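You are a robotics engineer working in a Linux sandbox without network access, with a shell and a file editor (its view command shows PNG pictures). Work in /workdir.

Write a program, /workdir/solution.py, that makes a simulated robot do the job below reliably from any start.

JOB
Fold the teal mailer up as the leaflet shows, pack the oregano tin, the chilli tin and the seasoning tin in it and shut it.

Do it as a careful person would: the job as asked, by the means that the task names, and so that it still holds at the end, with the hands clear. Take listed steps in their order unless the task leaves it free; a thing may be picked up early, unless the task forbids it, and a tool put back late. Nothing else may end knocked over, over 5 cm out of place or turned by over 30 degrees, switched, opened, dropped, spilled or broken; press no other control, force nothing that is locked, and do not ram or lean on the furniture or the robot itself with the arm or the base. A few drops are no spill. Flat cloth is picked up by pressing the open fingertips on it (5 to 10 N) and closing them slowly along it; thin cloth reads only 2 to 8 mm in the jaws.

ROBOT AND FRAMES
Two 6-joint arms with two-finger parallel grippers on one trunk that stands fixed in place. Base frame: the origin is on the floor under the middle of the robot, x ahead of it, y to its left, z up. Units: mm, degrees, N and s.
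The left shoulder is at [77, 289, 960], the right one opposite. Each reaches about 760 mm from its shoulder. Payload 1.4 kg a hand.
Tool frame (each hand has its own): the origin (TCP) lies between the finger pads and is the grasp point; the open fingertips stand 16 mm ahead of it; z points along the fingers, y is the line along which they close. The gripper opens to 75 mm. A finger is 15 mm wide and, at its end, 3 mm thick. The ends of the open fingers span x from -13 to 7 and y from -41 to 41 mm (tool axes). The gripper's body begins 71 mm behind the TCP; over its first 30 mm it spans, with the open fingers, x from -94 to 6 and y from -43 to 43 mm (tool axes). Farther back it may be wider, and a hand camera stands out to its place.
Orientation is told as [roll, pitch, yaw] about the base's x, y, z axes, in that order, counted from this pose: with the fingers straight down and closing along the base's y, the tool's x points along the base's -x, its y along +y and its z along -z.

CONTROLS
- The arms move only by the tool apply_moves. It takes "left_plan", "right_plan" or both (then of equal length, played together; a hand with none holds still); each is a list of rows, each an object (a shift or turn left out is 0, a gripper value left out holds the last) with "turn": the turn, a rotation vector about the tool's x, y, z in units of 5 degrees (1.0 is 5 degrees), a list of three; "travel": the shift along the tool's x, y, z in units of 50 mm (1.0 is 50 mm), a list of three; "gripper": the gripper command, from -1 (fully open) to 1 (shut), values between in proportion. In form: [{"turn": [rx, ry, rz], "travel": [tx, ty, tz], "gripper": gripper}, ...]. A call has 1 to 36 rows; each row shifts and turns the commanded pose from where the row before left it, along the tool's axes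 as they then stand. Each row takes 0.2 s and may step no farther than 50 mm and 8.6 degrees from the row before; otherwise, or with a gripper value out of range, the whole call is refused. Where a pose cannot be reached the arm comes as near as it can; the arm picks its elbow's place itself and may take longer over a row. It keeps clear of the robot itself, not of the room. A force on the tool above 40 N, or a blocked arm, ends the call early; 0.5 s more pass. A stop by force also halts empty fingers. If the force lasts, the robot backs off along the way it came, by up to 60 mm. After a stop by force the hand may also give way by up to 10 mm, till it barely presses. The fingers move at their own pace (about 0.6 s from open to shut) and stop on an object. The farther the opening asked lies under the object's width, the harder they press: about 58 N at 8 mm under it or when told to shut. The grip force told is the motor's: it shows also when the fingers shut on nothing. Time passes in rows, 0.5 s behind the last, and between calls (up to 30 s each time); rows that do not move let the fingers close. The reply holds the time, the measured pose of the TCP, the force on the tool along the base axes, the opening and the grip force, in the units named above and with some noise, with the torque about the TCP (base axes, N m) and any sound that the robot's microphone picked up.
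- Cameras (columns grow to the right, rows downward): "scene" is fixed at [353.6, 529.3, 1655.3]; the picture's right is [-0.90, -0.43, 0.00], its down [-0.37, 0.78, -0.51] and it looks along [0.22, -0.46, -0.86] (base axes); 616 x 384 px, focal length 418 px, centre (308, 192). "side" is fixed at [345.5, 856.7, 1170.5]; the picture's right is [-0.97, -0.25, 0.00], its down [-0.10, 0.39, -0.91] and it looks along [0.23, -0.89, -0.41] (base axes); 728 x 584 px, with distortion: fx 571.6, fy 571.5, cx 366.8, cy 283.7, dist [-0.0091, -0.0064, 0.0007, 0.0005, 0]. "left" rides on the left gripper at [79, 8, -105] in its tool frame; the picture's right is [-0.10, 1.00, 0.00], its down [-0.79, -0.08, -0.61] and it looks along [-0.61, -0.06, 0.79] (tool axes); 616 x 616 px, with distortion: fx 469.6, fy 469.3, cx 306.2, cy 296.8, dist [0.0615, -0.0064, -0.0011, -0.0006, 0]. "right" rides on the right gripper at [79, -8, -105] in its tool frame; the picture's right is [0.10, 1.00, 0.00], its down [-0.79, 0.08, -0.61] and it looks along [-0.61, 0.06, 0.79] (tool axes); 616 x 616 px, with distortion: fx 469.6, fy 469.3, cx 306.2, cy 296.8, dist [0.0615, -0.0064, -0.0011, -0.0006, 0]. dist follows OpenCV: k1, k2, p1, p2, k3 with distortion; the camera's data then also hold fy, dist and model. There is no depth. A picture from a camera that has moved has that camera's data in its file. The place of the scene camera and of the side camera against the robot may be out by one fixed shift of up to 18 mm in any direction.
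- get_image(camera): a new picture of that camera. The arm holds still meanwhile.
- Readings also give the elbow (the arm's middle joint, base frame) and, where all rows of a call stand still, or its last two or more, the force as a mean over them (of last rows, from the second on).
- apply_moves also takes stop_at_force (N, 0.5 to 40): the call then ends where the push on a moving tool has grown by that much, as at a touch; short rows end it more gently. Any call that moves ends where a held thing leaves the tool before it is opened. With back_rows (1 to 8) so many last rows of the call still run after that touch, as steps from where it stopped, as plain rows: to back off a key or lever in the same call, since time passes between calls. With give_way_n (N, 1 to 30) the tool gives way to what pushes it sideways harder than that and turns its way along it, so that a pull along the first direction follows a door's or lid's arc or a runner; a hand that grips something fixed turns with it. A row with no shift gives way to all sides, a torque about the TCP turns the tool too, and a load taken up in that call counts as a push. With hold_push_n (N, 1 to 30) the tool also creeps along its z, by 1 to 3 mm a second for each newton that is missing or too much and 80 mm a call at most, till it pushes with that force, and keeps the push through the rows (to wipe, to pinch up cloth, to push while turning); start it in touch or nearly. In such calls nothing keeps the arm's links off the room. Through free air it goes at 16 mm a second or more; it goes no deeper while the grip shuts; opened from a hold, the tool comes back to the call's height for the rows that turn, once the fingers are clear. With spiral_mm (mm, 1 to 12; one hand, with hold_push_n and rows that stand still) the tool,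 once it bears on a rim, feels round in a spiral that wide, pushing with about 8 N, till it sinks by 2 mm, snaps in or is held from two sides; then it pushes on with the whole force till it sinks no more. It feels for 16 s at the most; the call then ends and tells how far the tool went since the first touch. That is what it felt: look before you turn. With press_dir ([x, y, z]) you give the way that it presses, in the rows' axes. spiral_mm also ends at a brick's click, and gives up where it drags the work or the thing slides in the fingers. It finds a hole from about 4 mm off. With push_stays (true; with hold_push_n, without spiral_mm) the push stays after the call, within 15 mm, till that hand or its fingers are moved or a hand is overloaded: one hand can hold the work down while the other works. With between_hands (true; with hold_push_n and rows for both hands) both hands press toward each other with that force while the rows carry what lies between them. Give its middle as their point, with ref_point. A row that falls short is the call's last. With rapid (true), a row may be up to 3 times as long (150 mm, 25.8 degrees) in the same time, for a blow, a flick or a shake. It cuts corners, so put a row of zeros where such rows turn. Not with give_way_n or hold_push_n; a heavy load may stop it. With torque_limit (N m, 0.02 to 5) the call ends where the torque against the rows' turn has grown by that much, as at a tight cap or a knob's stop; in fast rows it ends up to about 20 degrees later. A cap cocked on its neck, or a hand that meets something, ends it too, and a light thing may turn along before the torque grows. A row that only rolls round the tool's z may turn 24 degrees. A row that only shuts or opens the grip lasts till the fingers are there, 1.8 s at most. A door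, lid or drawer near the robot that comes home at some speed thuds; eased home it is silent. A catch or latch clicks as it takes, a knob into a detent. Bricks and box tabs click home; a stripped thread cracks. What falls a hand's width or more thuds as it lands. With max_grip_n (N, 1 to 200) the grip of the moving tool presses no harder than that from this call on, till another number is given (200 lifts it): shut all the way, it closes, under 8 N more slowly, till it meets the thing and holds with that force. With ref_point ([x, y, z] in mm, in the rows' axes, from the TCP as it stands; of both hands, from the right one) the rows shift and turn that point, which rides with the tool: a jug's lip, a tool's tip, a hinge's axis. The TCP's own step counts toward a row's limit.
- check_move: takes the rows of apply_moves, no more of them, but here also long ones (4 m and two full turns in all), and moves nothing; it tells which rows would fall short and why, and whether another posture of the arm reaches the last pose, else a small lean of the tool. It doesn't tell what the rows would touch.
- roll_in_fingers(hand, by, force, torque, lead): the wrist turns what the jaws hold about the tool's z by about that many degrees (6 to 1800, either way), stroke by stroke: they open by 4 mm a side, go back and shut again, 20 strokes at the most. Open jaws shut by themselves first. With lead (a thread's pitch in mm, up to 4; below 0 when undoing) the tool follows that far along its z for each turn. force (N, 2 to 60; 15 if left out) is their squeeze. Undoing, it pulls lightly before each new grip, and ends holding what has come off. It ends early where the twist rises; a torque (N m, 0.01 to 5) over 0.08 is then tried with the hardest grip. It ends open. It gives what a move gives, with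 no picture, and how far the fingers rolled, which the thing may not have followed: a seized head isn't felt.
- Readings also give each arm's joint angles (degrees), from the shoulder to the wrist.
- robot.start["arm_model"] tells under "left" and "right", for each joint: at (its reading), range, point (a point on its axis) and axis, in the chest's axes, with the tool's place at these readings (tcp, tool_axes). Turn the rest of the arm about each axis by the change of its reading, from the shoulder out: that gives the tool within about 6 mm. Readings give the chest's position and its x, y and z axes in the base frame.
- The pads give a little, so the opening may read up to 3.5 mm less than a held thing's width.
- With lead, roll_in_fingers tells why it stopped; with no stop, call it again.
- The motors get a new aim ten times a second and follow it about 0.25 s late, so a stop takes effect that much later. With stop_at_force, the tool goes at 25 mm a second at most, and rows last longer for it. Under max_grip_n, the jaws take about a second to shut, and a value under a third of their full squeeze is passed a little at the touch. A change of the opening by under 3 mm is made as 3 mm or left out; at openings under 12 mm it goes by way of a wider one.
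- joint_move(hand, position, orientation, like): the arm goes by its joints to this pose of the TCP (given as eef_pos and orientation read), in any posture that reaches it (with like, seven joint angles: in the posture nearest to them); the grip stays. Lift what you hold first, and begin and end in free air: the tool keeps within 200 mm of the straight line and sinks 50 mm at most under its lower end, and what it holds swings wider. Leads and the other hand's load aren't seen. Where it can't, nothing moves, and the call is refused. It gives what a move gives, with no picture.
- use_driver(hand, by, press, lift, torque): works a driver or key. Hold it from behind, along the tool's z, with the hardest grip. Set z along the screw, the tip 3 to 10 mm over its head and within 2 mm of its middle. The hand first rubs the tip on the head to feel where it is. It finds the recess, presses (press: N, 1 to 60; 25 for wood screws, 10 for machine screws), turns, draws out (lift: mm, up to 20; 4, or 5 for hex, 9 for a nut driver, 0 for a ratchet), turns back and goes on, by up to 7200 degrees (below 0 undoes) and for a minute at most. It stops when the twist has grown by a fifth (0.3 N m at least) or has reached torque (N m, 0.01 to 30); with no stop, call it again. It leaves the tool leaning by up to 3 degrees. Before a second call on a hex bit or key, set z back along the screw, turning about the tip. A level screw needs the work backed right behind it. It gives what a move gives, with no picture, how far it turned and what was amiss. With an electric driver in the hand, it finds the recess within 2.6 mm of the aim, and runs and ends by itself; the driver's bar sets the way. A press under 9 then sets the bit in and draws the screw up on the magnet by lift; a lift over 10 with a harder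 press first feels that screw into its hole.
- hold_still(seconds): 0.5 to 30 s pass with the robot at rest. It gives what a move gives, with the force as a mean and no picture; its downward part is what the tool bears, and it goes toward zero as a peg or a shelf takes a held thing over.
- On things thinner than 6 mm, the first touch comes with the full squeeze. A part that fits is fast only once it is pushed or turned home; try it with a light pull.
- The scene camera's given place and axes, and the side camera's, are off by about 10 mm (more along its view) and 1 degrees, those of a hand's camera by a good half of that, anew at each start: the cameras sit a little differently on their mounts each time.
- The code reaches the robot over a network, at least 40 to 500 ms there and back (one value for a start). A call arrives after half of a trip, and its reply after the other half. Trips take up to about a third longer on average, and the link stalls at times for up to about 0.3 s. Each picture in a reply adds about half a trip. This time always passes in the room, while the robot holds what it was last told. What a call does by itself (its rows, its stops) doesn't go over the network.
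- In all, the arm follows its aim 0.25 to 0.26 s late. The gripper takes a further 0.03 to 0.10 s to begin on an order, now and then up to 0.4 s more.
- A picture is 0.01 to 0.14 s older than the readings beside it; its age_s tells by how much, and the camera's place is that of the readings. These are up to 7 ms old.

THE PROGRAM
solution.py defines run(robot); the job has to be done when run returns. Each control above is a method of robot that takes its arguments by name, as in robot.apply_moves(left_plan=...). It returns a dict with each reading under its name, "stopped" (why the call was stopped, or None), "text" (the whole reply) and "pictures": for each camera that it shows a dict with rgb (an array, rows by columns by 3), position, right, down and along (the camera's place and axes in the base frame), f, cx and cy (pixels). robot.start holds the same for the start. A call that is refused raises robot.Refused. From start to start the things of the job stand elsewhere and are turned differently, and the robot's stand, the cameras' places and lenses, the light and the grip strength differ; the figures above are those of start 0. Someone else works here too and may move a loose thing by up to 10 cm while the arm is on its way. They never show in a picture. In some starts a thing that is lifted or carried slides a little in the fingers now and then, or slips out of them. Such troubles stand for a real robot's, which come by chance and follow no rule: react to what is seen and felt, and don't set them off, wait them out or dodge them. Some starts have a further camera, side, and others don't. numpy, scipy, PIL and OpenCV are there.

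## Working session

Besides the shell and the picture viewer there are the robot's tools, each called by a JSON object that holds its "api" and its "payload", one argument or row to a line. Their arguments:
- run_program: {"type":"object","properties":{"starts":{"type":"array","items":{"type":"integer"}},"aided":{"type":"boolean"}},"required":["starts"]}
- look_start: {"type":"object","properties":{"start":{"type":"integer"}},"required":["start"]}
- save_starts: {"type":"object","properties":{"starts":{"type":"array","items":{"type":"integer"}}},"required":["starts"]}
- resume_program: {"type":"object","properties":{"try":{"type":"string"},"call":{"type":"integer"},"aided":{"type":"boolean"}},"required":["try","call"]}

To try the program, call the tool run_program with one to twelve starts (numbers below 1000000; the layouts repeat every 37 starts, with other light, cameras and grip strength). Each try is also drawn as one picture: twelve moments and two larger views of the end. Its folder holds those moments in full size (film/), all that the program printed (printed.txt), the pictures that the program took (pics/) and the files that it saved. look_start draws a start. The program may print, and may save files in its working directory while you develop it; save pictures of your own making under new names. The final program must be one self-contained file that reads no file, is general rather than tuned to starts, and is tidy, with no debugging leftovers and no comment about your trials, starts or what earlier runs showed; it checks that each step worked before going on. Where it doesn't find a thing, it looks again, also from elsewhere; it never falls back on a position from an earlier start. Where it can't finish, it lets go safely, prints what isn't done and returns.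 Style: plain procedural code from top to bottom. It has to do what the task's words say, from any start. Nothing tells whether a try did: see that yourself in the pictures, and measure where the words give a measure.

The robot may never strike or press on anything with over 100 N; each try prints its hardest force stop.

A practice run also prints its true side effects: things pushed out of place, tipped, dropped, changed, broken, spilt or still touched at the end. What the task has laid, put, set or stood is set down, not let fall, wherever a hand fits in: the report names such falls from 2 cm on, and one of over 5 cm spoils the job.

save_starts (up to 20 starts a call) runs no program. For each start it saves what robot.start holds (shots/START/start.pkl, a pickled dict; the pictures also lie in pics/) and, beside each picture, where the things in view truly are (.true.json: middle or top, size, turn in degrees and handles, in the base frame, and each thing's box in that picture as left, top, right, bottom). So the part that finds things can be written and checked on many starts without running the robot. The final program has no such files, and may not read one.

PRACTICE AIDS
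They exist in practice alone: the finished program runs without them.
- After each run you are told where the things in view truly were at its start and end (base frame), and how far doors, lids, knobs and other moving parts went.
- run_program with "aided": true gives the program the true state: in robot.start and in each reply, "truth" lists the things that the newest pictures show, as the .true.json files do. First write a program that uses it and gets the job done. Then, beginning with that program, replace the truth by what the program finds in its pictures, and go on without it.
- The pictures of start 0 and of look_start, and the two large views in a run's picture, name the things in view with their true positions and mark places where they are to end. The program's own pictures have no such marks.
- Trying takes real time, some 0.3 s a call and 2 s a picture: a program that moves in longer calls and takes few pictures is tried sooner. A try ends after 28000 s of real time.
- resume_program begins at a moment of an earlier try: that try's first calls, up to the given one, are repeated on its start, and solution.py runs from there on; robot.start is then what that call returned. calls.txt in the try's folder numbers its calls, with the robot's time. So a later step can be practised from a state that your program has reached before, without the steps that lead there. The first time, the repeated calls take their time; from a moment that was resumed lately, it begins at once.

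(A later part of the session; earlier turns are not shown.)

```bash
cd /workdir; cat src/c_motion.py
```

```text
# ---------------------------------------------------------------- moving

# Points of a hand, in the tool's frame: camera, gripper body and wrist.
HAND_POINTS = np.array([[104, -20, -105], [104, 20, -105], [79, 0, -85], [79, 0, -125], [-94, -45, -62], [-94, 45, -62],
                        [6, -58, -71], [6, 58, -71], [-80, 0, -170], [-8, 0, -170], [-44, 40, -170], [-44, -40, -170]], float)
# A finger's rim as x, thickness and z; and balls round the gripper's body, its motor and its camera as x, y, z and radius.
FINGER = [(0, 0, 14), (-4, 1, 0), (4, 4, -14), (-24, 4, -14), (4, 8, -38), (-43, 8, -38), (-68, 11, -54)]
HAND_BALLS = [(x, y, -77, 15) for x in (-81, -44, -7) for y in (-32, 0, 32)] + [(-44, 0, z, 33) for z in (-115, -155, -195)] \
    + [(20, 0, -130, 9), (50, 0, -125, 9), (89, 0, -118, 26)]


def mailer_frame(place=None):
    x, y, yaw = S['place'] if place is None else place
    return A(x, y, TABLE), Rz(yaw)


def in_room(point, axes, at=TIP, place=None):
    """The TCP pose that puts the tool's point 'at' on a point of the mailer's frame."""
    origin, F = mailer_frame(place)
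    return origin + F @ (np.array(point, float) - axes @ at), F @ axes


def tip_now(hand, at=TIP, force=(0, 0, 0)):
    """Where a point of the tool is now while it pushes with a force, and the tool's axes, in the mailer's frame."""
    origin, F = mailer_frame()
    p, R = bearing(hand, *true_pose(hand, *reading(hand)), -F @ force, at, False)
    return F.T @ (p + R @ at - origin), F.T @ R


def margin(hand, p, R):
    """How much room a TCP pose leaves to the arm's limits, the robot's body and the table; below 0 it is not to be had."""
    points = p[..., None, :] + HAND_POINTS @ np.swapaxes(R, -1, -2)
    body = np.maximum(points[..., 0] - 168, 800 - points[..., 2]) / 2
    return np.minimum(inverse(hand, p, R)[1], np.minimum(body, (points[..., 2] - TABLE - 5) * 2).min(-1))


def call(control, **arguments):
    """Uses one of the robot's controls, and notes what was heard meanwhile."""
    reply = getattr(S['robot'], control)(**arguments)
    S['heard'] += reply['text']
    if control != 'get_image':
        S['reply'] = reply
    return reply


def move(plans, step=25., swing=6., **options):
    """Plays lists of (position, axes, grip[, rows]) in the room's frame, one list a hand, all in step."""
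    for hand, plan in plans.items():
        clear_the_way(hand, plan, 3)
    rows, aims = {h: [] for h in plans}, {h: [] for h in plans}
    last = {h: S['aim'][h] for h in plans}
    for k in range(max(map(len, plans.values()))):
        goals = {h: plan[min(k, len(plan) - 1)] for h, plan in plans.items()}
        ends = {h: reading_for(h, *goal[:2]) for h, goal in goals.items()}
        count = max(max(np.linalg.norm(ends[h][0] - last[h][0]) / step, np.linalg.norm(turn_of(last[h][1].T @ ends[h][1])) / swing,
                        *goals[h][3:], 1) for h in plans)
        count = int(np.ceil(count - 1e-6))
        for h in plans:
            p, R = last[h]
            shift, spin = (ends[h][0] - p) / count, turn_of(R.T @ ends[h][1]) / count
            for _ in range(count):
                rows[h].append({'travel': (R.T @ shift / 50).tolist(), 'turn': (spin / 5).tolist()})
                if goals[h][2] is not None:
                    rows[h][-1]['gripper'] = float(goals[h][2])
                p, R = p + shift, R @ turn(spin)
                aims[h].append((p, R))
            last[h] = ends[h]
    total = len(rows[next(iter(plans))])
    size = int(np.ceil(total / np.ceil(total / 36)))
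    for first in range(0, total, size):
        reply = call('apply_moves', **{h + '_plan': rows[h][first:first + size] for h in plans}, **options)
        short = [h for h in plans if reply['stopped'] or h + ' hand out of reach' in reply['text']]
        for h in plans:
            S['aim'][h] = reading(h) if h in short else aims[h][min(first + size, total) - 1]
        if short:
            return False
    return True


def bearing(hand, p, R, force, at=TIP, motors=True, torque=(0, 0, 0)):
    """The pose to aim at so that the soft arm, held up at p and R, pushes with a force at a point of the tool."""
    q = inverse(hand, p, R)[0]
    p0, R0, points, axes = forward(hand, q)
    give = S['error'][hand][12:18].clip(0) + motors * np.degrees(1 / STIFFNESS)
    p1, R1 = forward(hand, q + (np.cross(axes, p0 + R0 @ at - points) @ force + axes @ torque) / 1000 * give)[:2]
    return p + p1 - p0, R1 @ R0.T @ R


def step_to(point, axes, grip=None, rows=1, force=(0, 0, 0), at=TIP, torque=(0, 0, 0)):
    """A waypoint in the mailer's frame: where the tool's point 'at' goes, and the force it is to push with there."""
    return {'point': np.array(point, float), 'axes': axes, 'grip': grip, 'rows': rows, 'force': np.array(force, float), 'at': at, 'torque': torque}


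def sweep(plans, **options):
    """Moves the hands through their waypoints, in step."""
    F = mailer_frame()[1]
    return move({h: [(*bearing(h, *in_room(w['point'], w['axes'], w['at']), F @ w['force'], w['at'], True, F @ w['torque']), w['grip'], w['rows'])
                     for w in plan] for h, plan in plans.items()}, **options)


def hover(hand, point, axes, grip=SHUT, at=TIP):
    """Brings a hand to where its work begins, in the mailer's frame."""
    fly(hand, *in_room(point, axes, at), grip)
    if np.linalg.norm(tip_now(hand, at)[0] - point) > 30:
        raise GiveUp('the %s hand does not get to the mailer' % hand)


def arm_balls(hand, p, R, width):
    """Centres and radii of balls that cover a hand, its forearm and the motor that stands out from its wrist, for TCP poses."""
    local = np.array([(x, s * (width / 2 + thick), z, 3) for s in (-1, 1) for x, thick, z in FINGER] + HAND_BALLS)
    q = inverse(hand, p, R)[0][..., None]
    ahead, pitch = X * cos(q[..., 0, :]) - Y * sin(q[..., 0, :]) * SIDE[hand], q[..., 1:4, :].sum(-2) - 90
    elbow = shoulder(hand) + ahead * (20 + 264 * sin(q[..., 1, :])) + Z * 264 * cos(q[..., 1, :])
    wrist = p - R @ WRIST_TO_TCP
    motor = np.linspace(wrist, wrist + 64 * (ahead * sin(pitch) + Z * cos(pitch)), 3, axis=-2)[..., 1:, :]
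    forearm = np.linspace(wrist - 74 * (ahead * cos(pitch) - Z * sin(pitch)), elbow, 5, axis=-2)
    return np.concatenate([p[..., None, :] + local[:, :3] @ np.swapaxes(R, -1, -2), forearm, motor], -2), np.r_[local[:, 3], [42] * 5, 33, 33]


def arm_gap(hand, p, R, width):
    """How far an arm stays, at TCP poses, from where the robot would stop it for the other arm."""
    other, (balls, radii) = OTHER[hand], arm_balls(hand, p, R, width)
    return np.min([(np.linalg.norm(balls - centre, axis=-1) - radii).min(-1) - radius - 25
                   for centre, radius in zip(*arm_balls(other, *true_pose(other, *reading(other)), S['reply'][other + '_width']))], 0)


def clearance(hand, p, R, width=None):
    """How far an arm stays, at TCP poses, from the mailer, from other things, from the other arm and from its own limits."""
    width, (origin, F) = S['reply'][hand + '_width'] if width is None else width, mailer_frame()
    balls, radii = arm_balls(hand, p, R, width)
    card = cKDTree(np.concatenate([FACES[name] @ turned.T + shift for name, (turned, shift) in panel_poses(S['angles']).items()]))
    things = np.minimum(np.maximum(room_at(balls), balls[..., 2] - TABLE - 25), room_at(balls, False))
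    gaps = (np.minimum(card.query((balls - origin) @ F)[0], things) - radii).min(-1)
    return np.minimum(np.minimum(gaps, arm_gap(hand, p, R, width)), 2.5 * margin(hand, p, R))


def flight(hand, p, R, attempt):
    """Poses on a clear way to a pose: off the start, across with the wrist's joints turning evenly, and onto the goal."""
    p0, R0 = true_pose(hand, *S['aim'][hand])
    q0, q1 = inverse(hand, p0, R0)[0], inverse(hand, p, R)[0]
    count = int(max(np.linalg.norm(p - p0) / 25, abs(q1 - q0).max() / 6)) + 2
    turns = np.array([R0] * 6 + [forward(hand, q)[1] for q in np.linspace(q0, q1, count)[1:-1]] + [R] * 6)
    random = np.random.default_rng(0)
    for tries, size in ((1, 0), (150, 45), (300, 110))[attempt:]:
        off, onto = random.normal(size=(2, tries, 3)) * size + size * Z
        ways = np.concatenate([np.linspace(p0 + 0 * off, p0 + off, 6, axis=1), np.linspace(p0 + off, p + onto, count, axis=1)[:, 1:-1],
                               np.linspace(p + onto, p + 0 * onto, 6, axis=1)], 1)
        clear = clearance(hand, ways, turns)
        gone = np.cumsum(np.linalg.norm(np.diff(ways, axis=1, prepend=ways[:, :1]), axis=-1), 1)
        wanted = np.minimum(np.minimum(clear[:, :1] + .15 * gone, clear[:, -1:] + .15 * (gone[:, -1:] - gone)) - 2, 18)
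        lack = (wanted - clear).max(1).clip(0)
        best = np.argmin(lack + .01 * gone[:, -1])
        if lack[best] < 3:
            break
    LOG('   fly', hand, 'size', size, 'lack %.0f' % lack[best], 'ends', clear[best, [0, -1]], [f.function for f in __import__('inspect').stack()[2:5]]) if size or clear[best, -1] < 5 else 0
    return list(zip(ways[best], turns))[5:None if size else -5]


def clear_the_way(hand, poses, gap):
    """Parks the other hand if it has only been looking and is within a gap of these poses."""
    S['idle'].discard(hand)
    if OTHER[hand] in S['idle'] and arm_gap(hand, *(np.array([pose[k] for pose in poses]) for k in (0, 1)), 40).min() < gap:
        park(OTHER[hand])


def fly(hand, p, R, grip=None):
    """Goes to a pose through free air, and once more by a wider way if the hand did not get there."""
    for attempt in range(3):
        clear_the_way(hand, [(p, R)], np.inf if attempt else 25)
        move({hand: [(*pose, grip) for pose in flight(hand, p, R, attempt)]}, step=40., swing=8.3)
        S['aim'][hand], aim = reading(hand), S['aim'][hand]
        there, axes = true_pose(hand, *reading(hand))
        if np.linalg.norm(there - p) < 12 and np.linalg.norm(turn_of(axes.T @ R)) < 4:
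            S['aim'][hand] = aim
            return True
    return False


def park(hand, grip=None):
    """Takes a hand out of the way, to its own side."""
    return fly(hand, A(300, 40 + 440 * SIDE[hand], TABLE + 200), tool_axes(lean(X, 15), -X), grip)


# ---------------------------------------------------------------- looking

# How far the mailer's place and turn may be off after it was pushed about.
ASTRAY = 15., 6.


def snap(camera):
    """A new view: the picture, where its camera truly is, and how far that may be off."""
    pic = colours(dict(call('get_image', camera=camera)['pictures'][camera]))
    if camera not in HANDS:
        return (pic, *camera_pose(pic), (15., 1.5))
    eye, axes = camera_pose(pic)
    pic['mount'] = S['mount'][camera]
    R = axes @ pic['mount'][1].T
    pic['reading'] = eye - R @ pic['mount'][0], R
    return hand_view(camera, pic)


def hand_view(hand, pic):
    return (pic, *mounted(pic, true_pose(hand, *pic['reading']), S['error'][hand]), (1., .25))


def mounted(pic, pose, error):
    """The pose of a hand's camera when the TCP has this pose."""
    p, R = pose
    return p + R @ (pic['mount'][0] + error[24:27]), R @ turn(error[27:30]) @ pic['mount'][1]


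def fingertip_pixel(pics, error):
    """Where the end of the shut fingers stands out against the card, or None."""
    u, v = np.int32(pixels(pics[0], tip_in_camera(pics[0], error)))
    finger = np.mean([~pic['card'][v - 25:v + 30, u - 30:u + 31] for pic in pics], 0) > .7
    rows = np.flatnonzero(finger.sum(1) >= 4)
    if len(pics) < 5 or not len(rows) or not 3 < rows[0] < 45:
        return None
    return A(u - 30 + np.nonzero(finger[rows[0] + 1:rows[0] + 5])[1].mean(), v - 25 + rows[0] - .5)


def tip_in_camera(pic, error):
    eye, axes = mounted(pic, (np.zeros(3), np.eye(3)), error)
    return (A(4.8, 0, 15.5) - eye) @ axes


def solve_arm(hand, shots):
    """The arm's errors that best explain where its camera was found in pictures of the blank, and what is left over."""
    pics = [pic for pic, _ in shots]
    postures = [posture(hand, *pic['reading']) for pic in pics]
    weights = [np.linalg.inv(np.linalg.cholesky(fit['cov'][3:, 3:] + np.diag([.5] * 3 + [.1] * 3) ** 2)) for _, fit in shots]
    tip = fingertip_pixel(pics, S['error'][hand])

    def residuals(error):
        parts = []
        for (pic, fit), (q, torques), weight in zip(shots, postures, weights):
            eye, axes = mounted(pic, erring_pose(hand, q, torques, error), error)
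            parts.append(weight @ np.r_[fit['cameras'][0][0] - eye, turn_of(fit['cameras'][0][1] @ axes.T)])
        if tip is not None:
            parts.append(pixels(pics[0], tip_in_camera(pics[0], error)) - tip)
        return np.r_[np.concatenate(parts), (error - ERROR_MEAN) / ERROR_SIZE]

    result = least_squares(residuals, S['error'][hand], x_scale=ERROR_SIZE, loss='soft_l1', f_scale=2., max_nfev=8)
    return result.x, np.sqrt((result.fun[:6 * len(shots)].reshape(-1, 6) ** 2).mean(1))


def camera_from_blank(view, spread):
    """Fits a camera's pose to the flat blank at its known place; None if the picture does not bear that out."""
    pic, eye, axes, _ = view
    best = fit_mailer([(pic, eye, axes, spread)], S['place'], {}, slack=(.01, .01), reaches=(30, 20, 12, 7, 4, 3))
    if best['good'] < .75 * best['seen']:
        _, x, y, yaw = match_blank([view], S['place'][:2], 70, S['place'][2] + np.arange(-10, 11, 2), 4.)
        back = Rz(S['place'][2] - yaw)
        moved = (pic, mailer_frame()[0] + back @ (eye - A(x, y, TABLE)), back @ axes, spread)
        best = max(best, fit_mailer([moved], S['place'], {}, slack=(.01, .01), reaches=(20, 12, 7, 4, 3, 3)), key=lambda f: f['score'])
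    return best if best['good'] > max(60, .7 * best['seen']) else None


def viewpoints(hand, count=5000):
    """Random poses over the flat blank that the arm can take, and from which its camera sees much of the rim."""
    random, (origin, F) = np.random.default_rng(0), mailer_frame()
    p = origin + random.uniform((-170, -170, 65), (170, 170, 170), (count, 3))
    toward, slant, around = random.uniform((-180, 0, -110), (180, 45, 110), (count, 3)).T[..., None]
    around = around + atan(*(shoulder(hand) - origin)[1::-1])
    R = tool_axes(lean(X * cos(toward) + Y * sin(toward), slant), X * cos(around) + Y * sin(around))
    eye, sight = p + R @ (79, 0, -105), R @ (-.45, 0, .89)
    spot = (eye + sight * (TABLE - eye[:, 2:]) / np.minimum(sight[:, 2:], -.01) - origin) @ F
    points = p[:, None] + HAND_POINTS @ np.swapaxes(R, 1, 2)
    sees = (sight[:, 2] < -.6) & (abs(spot[:, 0]) < 150) & (abs(spot[:, 1] - 65) < 135)
    free = (points[..., 0].max(1) < origin[0] + 190) & (points[..., 2].min(1) > TABLE + 60) & (margin(hand, p, R) > 12)
    return list(zip(p[sees & free], R[sees & free]))


def calibration_poses(hand, count):
    """A tour of viewpoints that are as unlike each other as the arm allows."""
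    pool = [(p, R, inverse(hand, p, R)[0] * (2, 2, 1.5, 1, 1.3, .7)) for p, R in viewpoints(hand)]
    if len(pool) < count:
        raise GiveUp('the %s hand cannot look at the blank' % hand)
    chosen = [max(pool, key=lambda c: c[0][2] - 150 * (c[1] @ (-.45, 0, .89))[2])]
    while len(chosen) < count:
        chosen.append(max(pool, key=lambda c: min(np.linalg.norm(c[2] - d[2]) for d in chosen)))
    tour = [chosen.pop(0)]
    while chosen:
        tour.append(chosen.pop(int(np.argmin([np.linalg.norm(c[2] - tour[-1][2]) for c in chosen]))))
    return [pose[:2] for pose in tour]


def calibrate(hand, count=12):
    """Learns how the arm and its camera are off by looking at the flat blank from many sides; tells whether the pictures agree."""
    shots, S['error'][hand] = [], ERROR_MEAN.copy()
    for pose in calibration_poses(hand, count):
        fly(hand, *pose, SHUT)
        view = snap(hand)
        fit = camera_from_blank(view, (25., 5.) if len(shots) < 3 else (12., 4.))
        if fit:
            shots.append((view[0], fit))
            S['error'][hand], misfit = solve_arm(hand, shots)
    LOG('cal', hand, len(shots), shots and misfit.round(1), [f['good'] for _, f in shots], '\n', np.array2string(S['error'][hand], precision=2))
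    if len(shots) < .7 * count or (misfit > 2.5).sum() > 2:
        return False
    S['error'][hand] = solve_arm(hand, [shot for shot, off in zip(shots, misfit) if off <= 2.5])[0]
    S['pictures'][hand] = [pic for pic, _ in shots]
    return True


def begin(robot):
    S.clear()
    S.update(robot=robot, reply=robot.start, heard='', idle=set(), angles={}, tins={}, pictures={}, error={h: ERROR_MEAN.copy() for h in HANDS},
             aim={h: reading(h, robot.start) for h in HANDS}, mount={})
    for hand in HANDS:
        if hand in robot.start.get('pictures', {}):
            (p, R), (eye, axes) = reading(hand), camera_pose(robot.start['pictures'][hand])
            S['mount'][hand] = R.T @ (eye - p), R.T @ axes


def best_fit(views, place, guesses, free, slack):
    """The fit to edges and outline that comes out best, starting from each guess."""
    fits = []
    for guess in guesses:
        matched = match_outline(views, place, guess, free)
        for angles in (guess, matched) if strain(matched, guess, free) else [guess]:
            fit = fit_mailer(views, place, angles, free, slack)
            fit['mismatch'] = mismatch(views, fit['place'], fit['angles'])
            fit['score'] -= .1 * fit['mismatch'] + strain(fit['angles'], guess, free)
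            fit['fine'] = fit['good'] > max(25, .55 * fit['seen']) and fit['mismatch'] < 700 * len(views)
            fits.append(fit)
    return max(fits, key=lambda f: f['score'])


def believe(views, free, guesses, slack):
    """Corrects the mailer's place and the free creases by these views; tells whether they showed those most in doubt."""
    guesses = [{**S['angles'], **guess} for guess in guesses]
    fit = best_fit(views, S['place'], guesses, free, slack)
    if not fit['fine']:
        fit = best_fit(views, S['place'], [fit['angles']], {**dict.fromkeys(list(PANELS)[1:], 3.), **free}, slack)
    if (slack == ASTRAY or not fit['fine']) and 'holder' not in S:
        fit = max(fit, *(best_fit(views, match_place(views, S['place'], guess), [guess], free, ASTRAY) for guess in guesses), key=lambda f: f['score'])
    SEEN(views, fit, guesses, free, slack)
    if not fit['fine']:
        return False
    if 'holder' in S:
        (holder, point, axes, force), (old, F), (new, G) = S['holder'], mailer_frame(), mailer_frame(fit['place'])
        S['holder'] = holder, G.T @ (old + F @ point - new), G.T @ F @ axes, force
    S['place'], S['angles'] = fit['place'], fit['angles']
    return all(fit['doubt'][name] < .75 * size for name, size in free.items() if size >= 8)


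def look(hand, free={}, guesses=({},), slack=(4., 1.5)):
    """Looks at the mailer from where the hand is."""
    return believe([snap(hand)], free, guesses, slack)


def inspect(hand, target, sight, free={}, guesses=({},), slack=(4., 1.5), distance=350., above=True):
    """Looks at a point of the mailer along a direction, for creases also from above, and from elsewhere if that does not tell."""
    views, pairs = [], bool(free) and above
    asides = (-3 * Z - .5 * Y, .6 * Y, -Z + .5 * Y, -.5 * Y) if above else (.3 * Y, .25 * Z, -.25 * Y)
    for attempt, aside in enumerate((0 * Z, *asides)):
        origin, F = mailer_frame()
        survey(hand, origin + F @ target, F @ (unit(sight) + aside), distance + 15 * attempt)
        views = views[-1:] * pairs + [snap(hand)]
        if len(views) > pairs and believe(views, free, guesses, slack):
            return views[-1]
    raise GiveUp('the mailer does not look as it should')


def survey(hand, target, sight, distance=340., grip=SHUT):
    """Brings a hand's camera to look at a point of the room, as nearly along a direction as the arms allow."""
    random = np.random.default_rng(0)
    sights = unit(unit(sight) + random.normal(0, .22, (3000, 3)))
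    R = tool_axes(sights, random.normal(size=(3000, 3))) @ Ry(24)
    p = target - distance * random.uniform(.85, 1.15, (3000, 1)) * sights - R @ (79, 0, -105)
    turning = abs(inverse(hand, p, R)[0] - inverse(hand, *reading(hand))[0]).max(1)
    best = np.argmax(.5 * np.minimum(clearance(hand, p, R), 30) + 25 * sights @ unit(sight) - .015 * turning)
    fly(hand, p[best], R[best], grip)
    S['idle'].add(hand)


def opening(width):
    """The gripper's command for an opening."""
    return np.clip(1 - width / 37.5, OPEN, SHUT)


def fingertip(axes, width, toward):
    """The end of the finger that lies farther toward a direction, in the tool's frame."""
    return TIP + A(0, (width / 2 + 1) * np.sign(axes[:, 1] @ toward), 0)


def hold(hand, w, force=18):
    """Presses the mailer on the table with the shut fingertips."""
    point, axes = w['point'], w['axes']
    hover(hand, point + 60 * Z, axes)
    sweep({hand: [step_to(point + 8 * Z, axes), step_to(point, axes, rows=2), step_to(point, axes, rows=4, force=-force * Z)]})
    S['holder'] = hand, point, axes, force


def braced(hand, plan, **options):
    """Moves one hand through its waypoints while the hand that holds the mailer pushes back against it."""
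    def against(w):
        _, point, axes, press = S['holder']
        force = -.7 * w['force'] * (1, 1, 0)
        return step_to(point, axes, force=force - press * Z, torque=np.cross(w['point'] - point, force) * (0, 0, 'rest' in S))

    return sweep({hand: plan, **({OTHER[hand]: [against(w) for w in plan]} if 'holder' in S else {})}, **options)


def given(point):
    """How far a point of the mailer has gone along with the fingers that grip it."""
    if 'rest' not in S:
        return np.zeros(3)
    (p0, R0), (p1, R1), F = S['rest'], reading(S['holder'][0]), mailer_frame()[1]
    return 1.3 * (F.T @ (p1 - p0) + np.cross(F.T @ np.radians(turn_of(R1 @ R0.T)), point - S['holder'][1]))


def let_go(height=90):
    """Lifts the hand that holds the mailer."""
    hand, point, axes, _ = S.pop('holder')
    sweep({hand: [step_to(point + 4 * Z, axes, rows=4), step_to(point + height * Z, axes)]})
```

```bash
cd /workdir; cat src/f_sides.py src/i_job.py
```

```text
# ---------------------------------------------------------------- the ears and the side walls

def holding_path(point, axes):
    """Where a hand that grips a wall at a point comes from, where it is, and where it aims when it presses down."""
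    return [step_to(point + 60 * Z, axes), step_to(point, axes), step_to(point - 50 * axes[:, 2] * (1, 1, 0), axes)]


def gripping_path(hand, wall):
    """How a hand takes the front wall, there also upright, or the side wall at its own end."""
    s = -SIDE[hand]
    if wall == 'side':
        return holding_path(A(95 * s, -18, 40), tool_axes(lean(Y, 36), -Y))
    x, slant = (62, 32) if wall == 'front' else (30, 5)
    return holding_path(A(x * s, -59, 38), tool_axes(lean(-s * X, slant), s * X))


def follow_holder():
    """Takes the mailer's place from where the hand that holds it has got to."""
    hand, point, axes, force = S['holder']
    tip, now = tip_now(hand, force=-force * Z)
    spin, (origin, F) = turn_of(now @ axes.T)[2], mailer_frame()
    S['place'] = np.r_[(origin + F @ (tip - Rz(spin) @ point))[:2], S['place'][2] + spin]
    S['rest'] = reading(hand)


def grip_wall(hand, wall):
    """Takes a standing wall between the fingers; the other hand then lets go of the mailer."""
    path = gripping_path(hand, wall)
    point, axes = path[1]['point'], path[1]['axes']
    thinnest, thickest = (6, 13) if wall == 'side' else (.8, 6)
    if 'holder' in S:
        make_way(hand, [path])
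    for _ in range(4):
        top = point if wall == 'side' else on('front', {}, point[0], -112, CARD / 2) * (1, 1, 0) + point[2] * Z
        place = S['place']
        hover(hand, top + 60 * Z, axes, opening(40))
        if 'holder' not in S and look(hand, slack=(2., .7)) and apart(S['place'], place) > 14:
            continue
        sweep({hand: [step_to(top, axes, rows=5), step_to(point, axes, opening(16), rows=4), step_to(point, axes, SHUT, rows=4)]})
        if thinnest < S['reply'][hand + '_width'] < thickest:
            break
        sweep({hand: [step_to(point, axes, opening(40), rows=4), step_to(point + 60 * Z, axes)]})
        look_side(hand, {'front': 3.})
    else:
        raise GiveUp('the %s wall cannot be gripped' % wall)
    miss = (tip_now(hand)[0] - point) * (1, 1, 0)
    if 'holder' in S:
        drop_wall()
    S['holder'] = hand, point + miss - miss @ axes[:, 1] * axes[:, 1], axes, 0
    S['angles']['front'] = 90
    follow_holder()


def press_down(force, lift=0.):
    """Presses the held mailer on the table, or lifts it."""
    hand, point, axes, before = S['holder']
    sweep({hand: [step_to(point + lift * Z, axes, rows=4, force=-press * Z) for press in (min(force, before), force)]})
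    S['holder'] = hand, point, axes, force
    if S['reply'][hand + '_width'] < .8:
        raise GiveUp('the mailer has slipped out of the fingers')
    if not lift:
        follow_holder()


def carry(way):
    """Slides the held mailer along a way."""
    hand, point, axes, _ = S['holder']
    press_down(0, 5)
    move({hand: [(*in_room(point + 5 * Z, axes, place=place), None) for place in way]}, step=12., swing=4.)
    S['place'] = way[-1]
    press_down(3)


def drop_wall():
    """Lets go of the wall that is held."""
    press_down(0)
    hand, point, axes, _ = S.pop('holder')
    del S['rest']
    sweep({hand: [step_to(point, axes, opening(34), rows=3), step_to(point + 45 * Z - 10 * axes[:, 2], axes)]})


def carrying_ways(places, grip):
    """For each of many places, the best of a straight and some bowed ways there, and the room on it for the mailer and its holder."""
    shares, rim = np.linspace(0, 1, 15)[:, None], card_points(S['angles'])
    bows = np.array([(0, 0, 0), (0, 40, 0), (-40, 0, 0), (-50, 50, 0), (30, 60, 0)])[:, None, None]
    ways = S['place'] + shares * (places - S['place'])[:, None] + bows * sin(180 * shares)
    rooms = np.array([[room_for(bowed, rim) + 4 for bowed in ways], reach(S['holder'][0], ways.reshape(-1, 3), grip).reshape(ways.shape[:3]) + 10])
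    least = (rooms.min(-1) - np.minimum(rooms[..., 0] - 14, 0)).min(0).clip(None, 14)
    return ways[least.argmax(0), np.arange(len(places))], least.max(0)


def make_way(hand, plans, then={}):
    """Slides the held mailer to where a hand can best follow one of these plans and, if it can be, what comes then; tells which."""
    holder, point, axes, _ = S['holder']
    places, grip = np.r_[S['place'][None], PLACES], holding_path(point, axes)
    base = fitness(places, {holder: grip}).clip(None, 14)
    rooms = np.array([np.minimum(base, reach(hand, places, plan)) for plan in plans])
    liking = 7 * (np.arange(len(places)) == 0) - .012 * apart(places, S['place'])
    liking += sum(.6 * reach(next_hand, places, plan).clip(0, 12) for next_hand, plan in then.items())
    few = np.argsort(-rooms.max(0) - liking)[:250]
    ways, room = carrying_ways(places[few], grip)
    best = np.argmax(np.minimum(rooms.max(0)[few], room) + liking[few])
    LOG('make_way', hand, rooms[:, few[best]].argmax(), places[few[best]], '%.1f way %.1f' % (rooms[:, few[best]].max(), room[best]), (ways[best][7] - (ways[best][0] + ways[best][-1]) / 2)[:2].round(), __import__('inspect').stack()[1].function)
    if few[best]:
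        park(OTHER[holder])
        carry(ways[best])
        look_side(OTHER[holder], {})
    return rooms[:, few[best]].argmax()


def take_hold(hand, wall, stopgap):
    """Takes a wall in a hand, unless it has one; where there is no room for that, another grip moves the mailer first."""
    path = gripping_path(hand, wall)
    if 'holder' not in S and reach(hand, S['place'][None], path)[0] < 0:
        grip_wall(*stopgap)
        if stopgap[0] == hand:
            make_way(hand, [path])
            drop_wall()
    if 'holder' not in S or S['holder'][0] != hand:
        grip_wall(hand, wall)


def look_side(hand, free, guesses=({},)):
    """Looks down on the hand's own end of the mailer."""
    inspect(hand, A(-70 * SIDE[hand], 10, 40), A(.3 * SIDE[hand], .25, -.9), {'back': 3., 'lid': 4., **free}, guesses, (3., 1.2))


# The hand's rake, slew and slant at -10, 40, 90 and 150 degrees of an ear, when it is upright and when it lies low.
EAR_POSTURES = {'front': ([(0, 18, 20)] * 4, [(0, -38, 46), (0, -35, 46), (0, -15, 46), (0, 3, 46)]),
                'back': ([(12, 18, 28), (6, 14, 28), (14, 10, 24), (22, 0, 12)], [(0, 5, 46), (0, 0, 46), (3, -28, 46), (22, -35, 28)])}


def ear_path(hand, wall, angles, low, rest=-48):
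    """The way of a fingertip on the outer face of an ear that springs toward an angle of rest."""
    s, name = -SIDE[hand], wall + ' ear ' + hand[0].upper()
    path = []
    for angle in angles:
        rake, slew, slant = (np.interp(angle, (-10, 40, 90, 150), column) for column in zip(*EAR_POSTURES[wall][low]))
        axes = Rx(rake) @ Rz(s * slew) @ tool_axes(lean(-s * X, slant), -Y if low else -s * X)
        normal = inward(name, {wall: 88, name: angle})
        point = on(name, {wall: 88, name: angle}, *((132 * s, 82) if wall == 'back' else (135 * s, -82)), -1.5)
        path.append(step_to(point, axes, SHUT, 2, np.clip((angle - rest) / 22, 0, .8 + abs(angle) / 55) * normal, TIP + 5 * X * np.clip(3 * axes[:, 0] @ normal, -1, 1)))
    return path


def beside(hand, w, height=0.):
    """A waypoint moved out to the hand's own side, clear of the ears and wings."""
    return {**w, 'point': A(-190 * SIDE[hand], w['point'][1], w['point'][2] + height), 'force': np.zeros(3), 'rows': 1}


def fold_ear(hand, wall, end):
    """Folds an ear far in and holds it there, so that it springs back to about square."""
    name = wall + ' ear ' + hand[0].upper()
    start = S['angles'][name] if not -13 < S['angles'][name] < 40 else -13

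    def plans(low):
        way_in = ear_path(hand, wall, (min(start - 25, 55),), low, start)
        way_out = ear_path(hand, wall, np.linspace(end, 60, 5), low, 85)
        return ([beside(hand, way_in[0], 70), beside(hand, way_in[0])] + way_in, ear_path(hand, wall, np.linspace(start + 8, end, 10 if start < 40 else 6), low, start - 15),
                way_out + [beside(hand, way_out[-1]), beside(hand, way_out[-1], 70)])

    way_in, path, way_out = plans(make_way(hand, [sum(plans(low), []) for low in (False, True)]))
    press_down(14)
    hover(hand, way_in[0]['point'], way_in[0]['axes'], SHUT, way_in[0]['at'])
    braced(hand, way_in)
    swing(hand, path, 6)
    call('hold_still', seconds=5)
    braced(hand, way_out)
    S['angles'][name] = 88


def roll_path(hand, y=-22, shut=False):
    """The way of the fingers that raise a side wall and roll it over: one follows the inner wall, one backs the outer."""
    s, side = -SIDE[hand], hand[0].upper()
    stages = np.array([(10, 4, 52), (25, 12, 52), (38, 20, 50), (51, 27, 48), (64, 34, 46), (77, 42, 44), (88, 52, 40), (90, 70, 32),
                       (90, 88, 23), (90, 105, 15), (90, 122, 9), (90, 138, 4), (90, 153, 1), (90, 167, 0)], float)
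    path = []
    for outer, roll, slope in stages:
        angles = {'outer ' + side: outer, 'top ' + side: roll / 2, 'inner ' + side: roll / 2}
        point, normal = on('inner ' + side, angles, 211 * s, y, -1), inward('inner ' + side, angles)
        width = np.interp(outer, (38, 64), (0, 0 if shut else 60)) if outer < 80 else (103 - s * point[0]) / cos(slope)
        axes = Rx(np.interp(slope, (5, 35), (12, 0))) @ tool_axes(lean(-s * X, slope), -Y)
        force = (1.2 + roll / 45) * normal
        force -= s * X * max(0, 220 + s * np.cross(point - 98 * s * X, force)[1]) / 60 * (roll > 80)
        path.append(step_to(point, axes, opening(width), 2, force, fingertip(axes, width, -s * X)))
    return path


def lift_side(hand):
    """Goes under the side wall while the other hand lifts the mailer, and bends it up far enough to stay off the table."""
    s, path = -SIDE[hand], roll_path(hand, shut=True)[:5]
    under = [step_to((x * s, -26, z), path[0]['axes'], SHUT, rows) for x, z, rows in ((262, 70, 1), (258, 8, 1), (216, 6, 4))]
    make_way(hand, [under + path])
    hover(hand, under[0]['point'], under[0]['axes'])
    press_down(0, 34)
    sweep({hand: under})
    press_down(12)
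    swing(hand, path, 6)
    braced(hand, [step_to(w['point'], w['axes'], rows=2) for w in path[:0:-1]] + [step_to((255 * s, -22, 60), path[0]['axes'])])


def nudging_path(hand, angles, x=124):
    """The way of a fingertip behind a wing of the lid, while the back wall has these angles."""
    s = -SIDE[hand]
    return [step_to(on('wing ' + hand[0].upper(), {'back': back}, x * s, 195, -2), tool_axes(lean(-s * X, 50), -Y), SHUT, 2, at=TIP + 5 * X) for back in angles]


def right_back_wall(hand, end):
    """Swings the back wall upright by pushing on a wing of the lid from behind."""
    start = S['angles']['back']
    make_way(hand, [nudging_path(hand, (70, end)) + nudging_path(hand, [start - 14], 175)], {hand: sum(rolling_plans(hand), [])})
    press_down(12)
    w = nudging_path(hand, [start - 14], 175)[0]
    hover(hand, w['point'], w['axes'])
    braced(hand, nudging_path(hand, (start - 14, start, 90, (90 + end) / 2, end, end, (90 + end) / 2, 90, 80, 70)) + nudging_path(hand, [70], 180))


def rolling_plans(hand):
    """The way to a side wall, the way that rolls it over, and its end.  A wall that has curled is raised from behind."""
    s, side, path = -SIDE[hand], hand[0].upper(), roll_path(hand)[1:]
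    way_in = [step_to((x * s, -22, z), path[0]['axes'], SHUT, rows) for x, z, rows in ((255, 70, 1), (245, 40, 1), (200, 40, 3))]
    end = [step_to((85 * s, -22, z), path[-1]['axes'], opening(38)) for z in (5, 85)]
    if S['angles'].get('outer ' + side, 0) > 75:
        return end[1:] * 2, [], end
    if S['angles'].get('top ' + side, 0) + S['angles'].get('inner ' + side, 0) > 70:
        name, axes = 'outer ' + side, tool_axes(lean(-s * X, 40), -Y)
        path = [step_to(on(name, {name: angle}, 146 * s, -22, -1), axes, opening(70), 2, angle / 22 * inward(name, {name: angle}), fingertip(axes, 68, s * X))
                for angle in np.linspace(S['angles'][name], 90, 5)] + path[-6:]
        way_in = [beside(hand, path[0], 40), beside(hand, path[0])]
    return way_in, path, end


def tabs_home():
    return S['heard'].count('click') > 1


def roll_side(hand):
    """Rolls the raised side wall over the ears, squeezes its tabs over their slots and strokes them in."""
    s, (way_in, path, end) = -SIDE[hand], rolling_plans(hand)
    at = lambda x, z, width, rows, down=0: step_to((x * s, -22, z), end[0]['axes'], opening(width), rows, -down * Z)
    make_way(hand, [way_in + path + end])
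    press_down(12)
    hover(hand, way_in[0]['point'], way_in[0]['axes'], way_in[0]['grip'], way_in[0]['at'])
    braced(hand, way_in[1:])
    swing(hand, path, 7)
    for attempt in range(3):
        braced(hand, [at(85, 20, 38, 3), at(85, 7, 38, 5, 3 + 3 * attempt)])
        if tip_now(hand)[0][2] > 35:
            break
        for width in (22, 12, 0):
            braced(hand, [at(101 - max(width, 12) / 2, 8, width, 4)])
        if S['reply'][hand + '_width'] < 12:
            x, width = s * tip_now(hand)[0][0], 9.5
            for _ in range(5):
                if not tabs_home():
                    braced(hand, [at(x, 8, 18, 2), at(x, 26, 18, 4)])
                    braced(hand, [at(x, 26, width, 4)])
                    wide = S['reply'][hand + '_width'] - 9.2
                    braced(hand, [at(x, 8, width, 8, 4)])
                    width = np.clip(width - wide, 5.5, 10)
            break
    braced(hand, [at(95, max(tip_now(hand)[0][2], 8), 34, 3)])
    braced(hand, [at(96, 85, 34, 1)])


def seat_tabs(hand):
    """Presses on the top of a rolled side wall till its tabs are home."""
    axes, point = roll_path(hand)[-1]['axes'], A(-93.5 * SIDE[hand], -10, 66)
    hover(hand, point + 25 * Z, axes)
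    braced(hand, [step_to(point + height * Z, axes, rows=4, force=-force * Z) for height, force in ((0, 0), (0, 16), (0, 16), (0, 0), (25, 0))])


def fold_ears(hand):
    """Folds in both ears at the hand's own end of the mailer, so far that the side wall can rise beside them."""
    ears = {wall: wall + ' ear ' + hand[0].upper() for wall in ('front', 'back')}
    ends, least = {'front': 156, 'back': 152}, {'front': 85, 'back': 76}
    for attempt in range(7):
        wall = next((wall for wall in ears if S['angles'][ears[wall]] < least[wall] - 3 * (attempt > 3)), None)
        if wall is None:
            return
        fold_ear(hand, wall, ends[wall])
        ends[wall] = min(ends[wall] + 5, 166)
        look_side(hand, {**dict.fromkeys(ears.values(), 6.), ears[wall]: 8.}, [{ears[wall]: angle} for angle in (0, 45, 70, 90)])
    raise GiveUp('the %s ears do not stay in' % hand)


def build_side(hand):
    """Rolls the side wall at the hand's own end over the ears, with the back wall upright so that its ear stays under it."""
    side = hand[0].upper()
    outer, top, inner = (name + side for name in ('outer ', 'top ', 'inner '))
    free, rolled = dict.fromkeys((outer, top, inner), 6.), lambda *angles: dict(zip((outer, top, inner), angles))
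    S['heard'], nudges, seatings = '', 0, 0
    for _ in range(12):
        if S['angles'].get(outer, 0) < 14:
            fold_ears(hand)
            lift_side(hand)
            look_side(hand, {**free, 'front ear ' + side: 5.}, [rolled(0, 0, 0), rolled(20, 4, 4), rolled(35, 8, 8)])
        elif S['angles']['back'] < 84 and nudges < 2:
            nudges += 1
            right_back_wall(hand, 100 + 5 * nudges)
            look_side(hand, {}, [{'back': angle} for angle in (75, 85, 92)])
        else:
            nudges = 0
            roll_side(hand)
            if not tabs_home():
                look_side(hand, free, [rolled(90, 80, 100), rolled(55, 25, 25), rolled(55, 45, 50), rolled(30, 8, 8)])
            if tabs_home() or S['angles'][outer] > 75:
                S['angles'].update({**rolled(90, 80, 100), 'front ear ' + side: 90, 'back ear ' + side: 90})
                seat_tabs(hand)
                seatings += 1
                if tabs_home() or seatings > 2:
                    return
    raise GiveUp('the %s side wall does not lock' % hand)


# ---------------------------------------------------------------- the job

def build_right_side():
    take_hold('left', 'front', ('left', 'upright'))
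    build_side('right')


def build_left_side():
    take_hold('right', 'side', ('left', 'upright'))
    build_side('left')


def square_right_wing():
    if 'holder' not in S:
        park('right')
        look_lid('left', {})
    take_hold('left', 'side', ('right', 'side'))
    square_wing('right')


def square_left_wing():
    take_hold('right', 'side', ('left', 'side'))
    square_wing('left')


def withdraw():
    """Puts back a tin that is held, lets go of the mailer and takes both hands out of the way."""
    if holds_tin():
        p, R = S['taken']
        fly('right', p + 30 * Z, R)
        move({'right': [(p, R, None, 6), (p, R, opening(64), 5), (p + 40 * Z, R, None)]})
    if 'holder' in S:
        park(OTHER[S['holder'][0]], opening(30))
        drop_wall() if 'rest' in S else let_go()
    for hand in sorted(HANDS, key=lambda hand: -reading(hand)[0][2]):
        park(hand, opening(30))


def find_mailer():
    """Finds the mailer and all its creases anew."""
    inspect('left', A(0, 20, 50), Rz(-S['place'][2]) @ A(.3, -.1, -1), dict.fromkeys(list(PANELS)[1:], 6.), slack=ASTRAY, distance=400.)


STEPS = (('finding the blank and the tins', get_bearings),
         ('laying the blank out', lay_out),
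         ('raising the back wall', raise_back_wall),
         ('raising the front wall', raise_front_wall),
         ('rolling the right side wall over its ears', build_right_side),
         ('rolling the left side wall over its ears', build_left_side),
         ('packing the tins', pack),
         ('folding in the right wing of the lid', square_right_wing),
         ('folding in the left wing of the lid', square_left_wing),
         ('bending the tuck flap', bend_tuck),
         ('shutting the lid', shut_lid))


def run(robot):
    begin(robot)
    done, setbacks, lost = 0, 0, False
    done = RESUME(robot)
    while done < len(STEPS) and setbacks < 4:
        try:
            LOG('=====', NAMES[done])
            if lost:
                find_mailer()
            STEPS[done][1]()
            STEP_DONE(done)
            done, lost = done + 1, False
        except (GiveUp, robot.Refused) as trouble:
            print('Setback in %s: %s.' % (STEPS[done][0], trouble))
            LOG('FAILED', NAMES[done], repr(trouble), '|', truth_line())
            setbacks, lost = setbacks + 1, done > 0
            withdraw()
    if done < len(STEPS):
        print('Not done: %s.' % ', '.join(what for what, _ in STEPS[done:]))
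    else:
        print('The mailer is folded, packed and shut.')
    SHOW_TRUTH()
```

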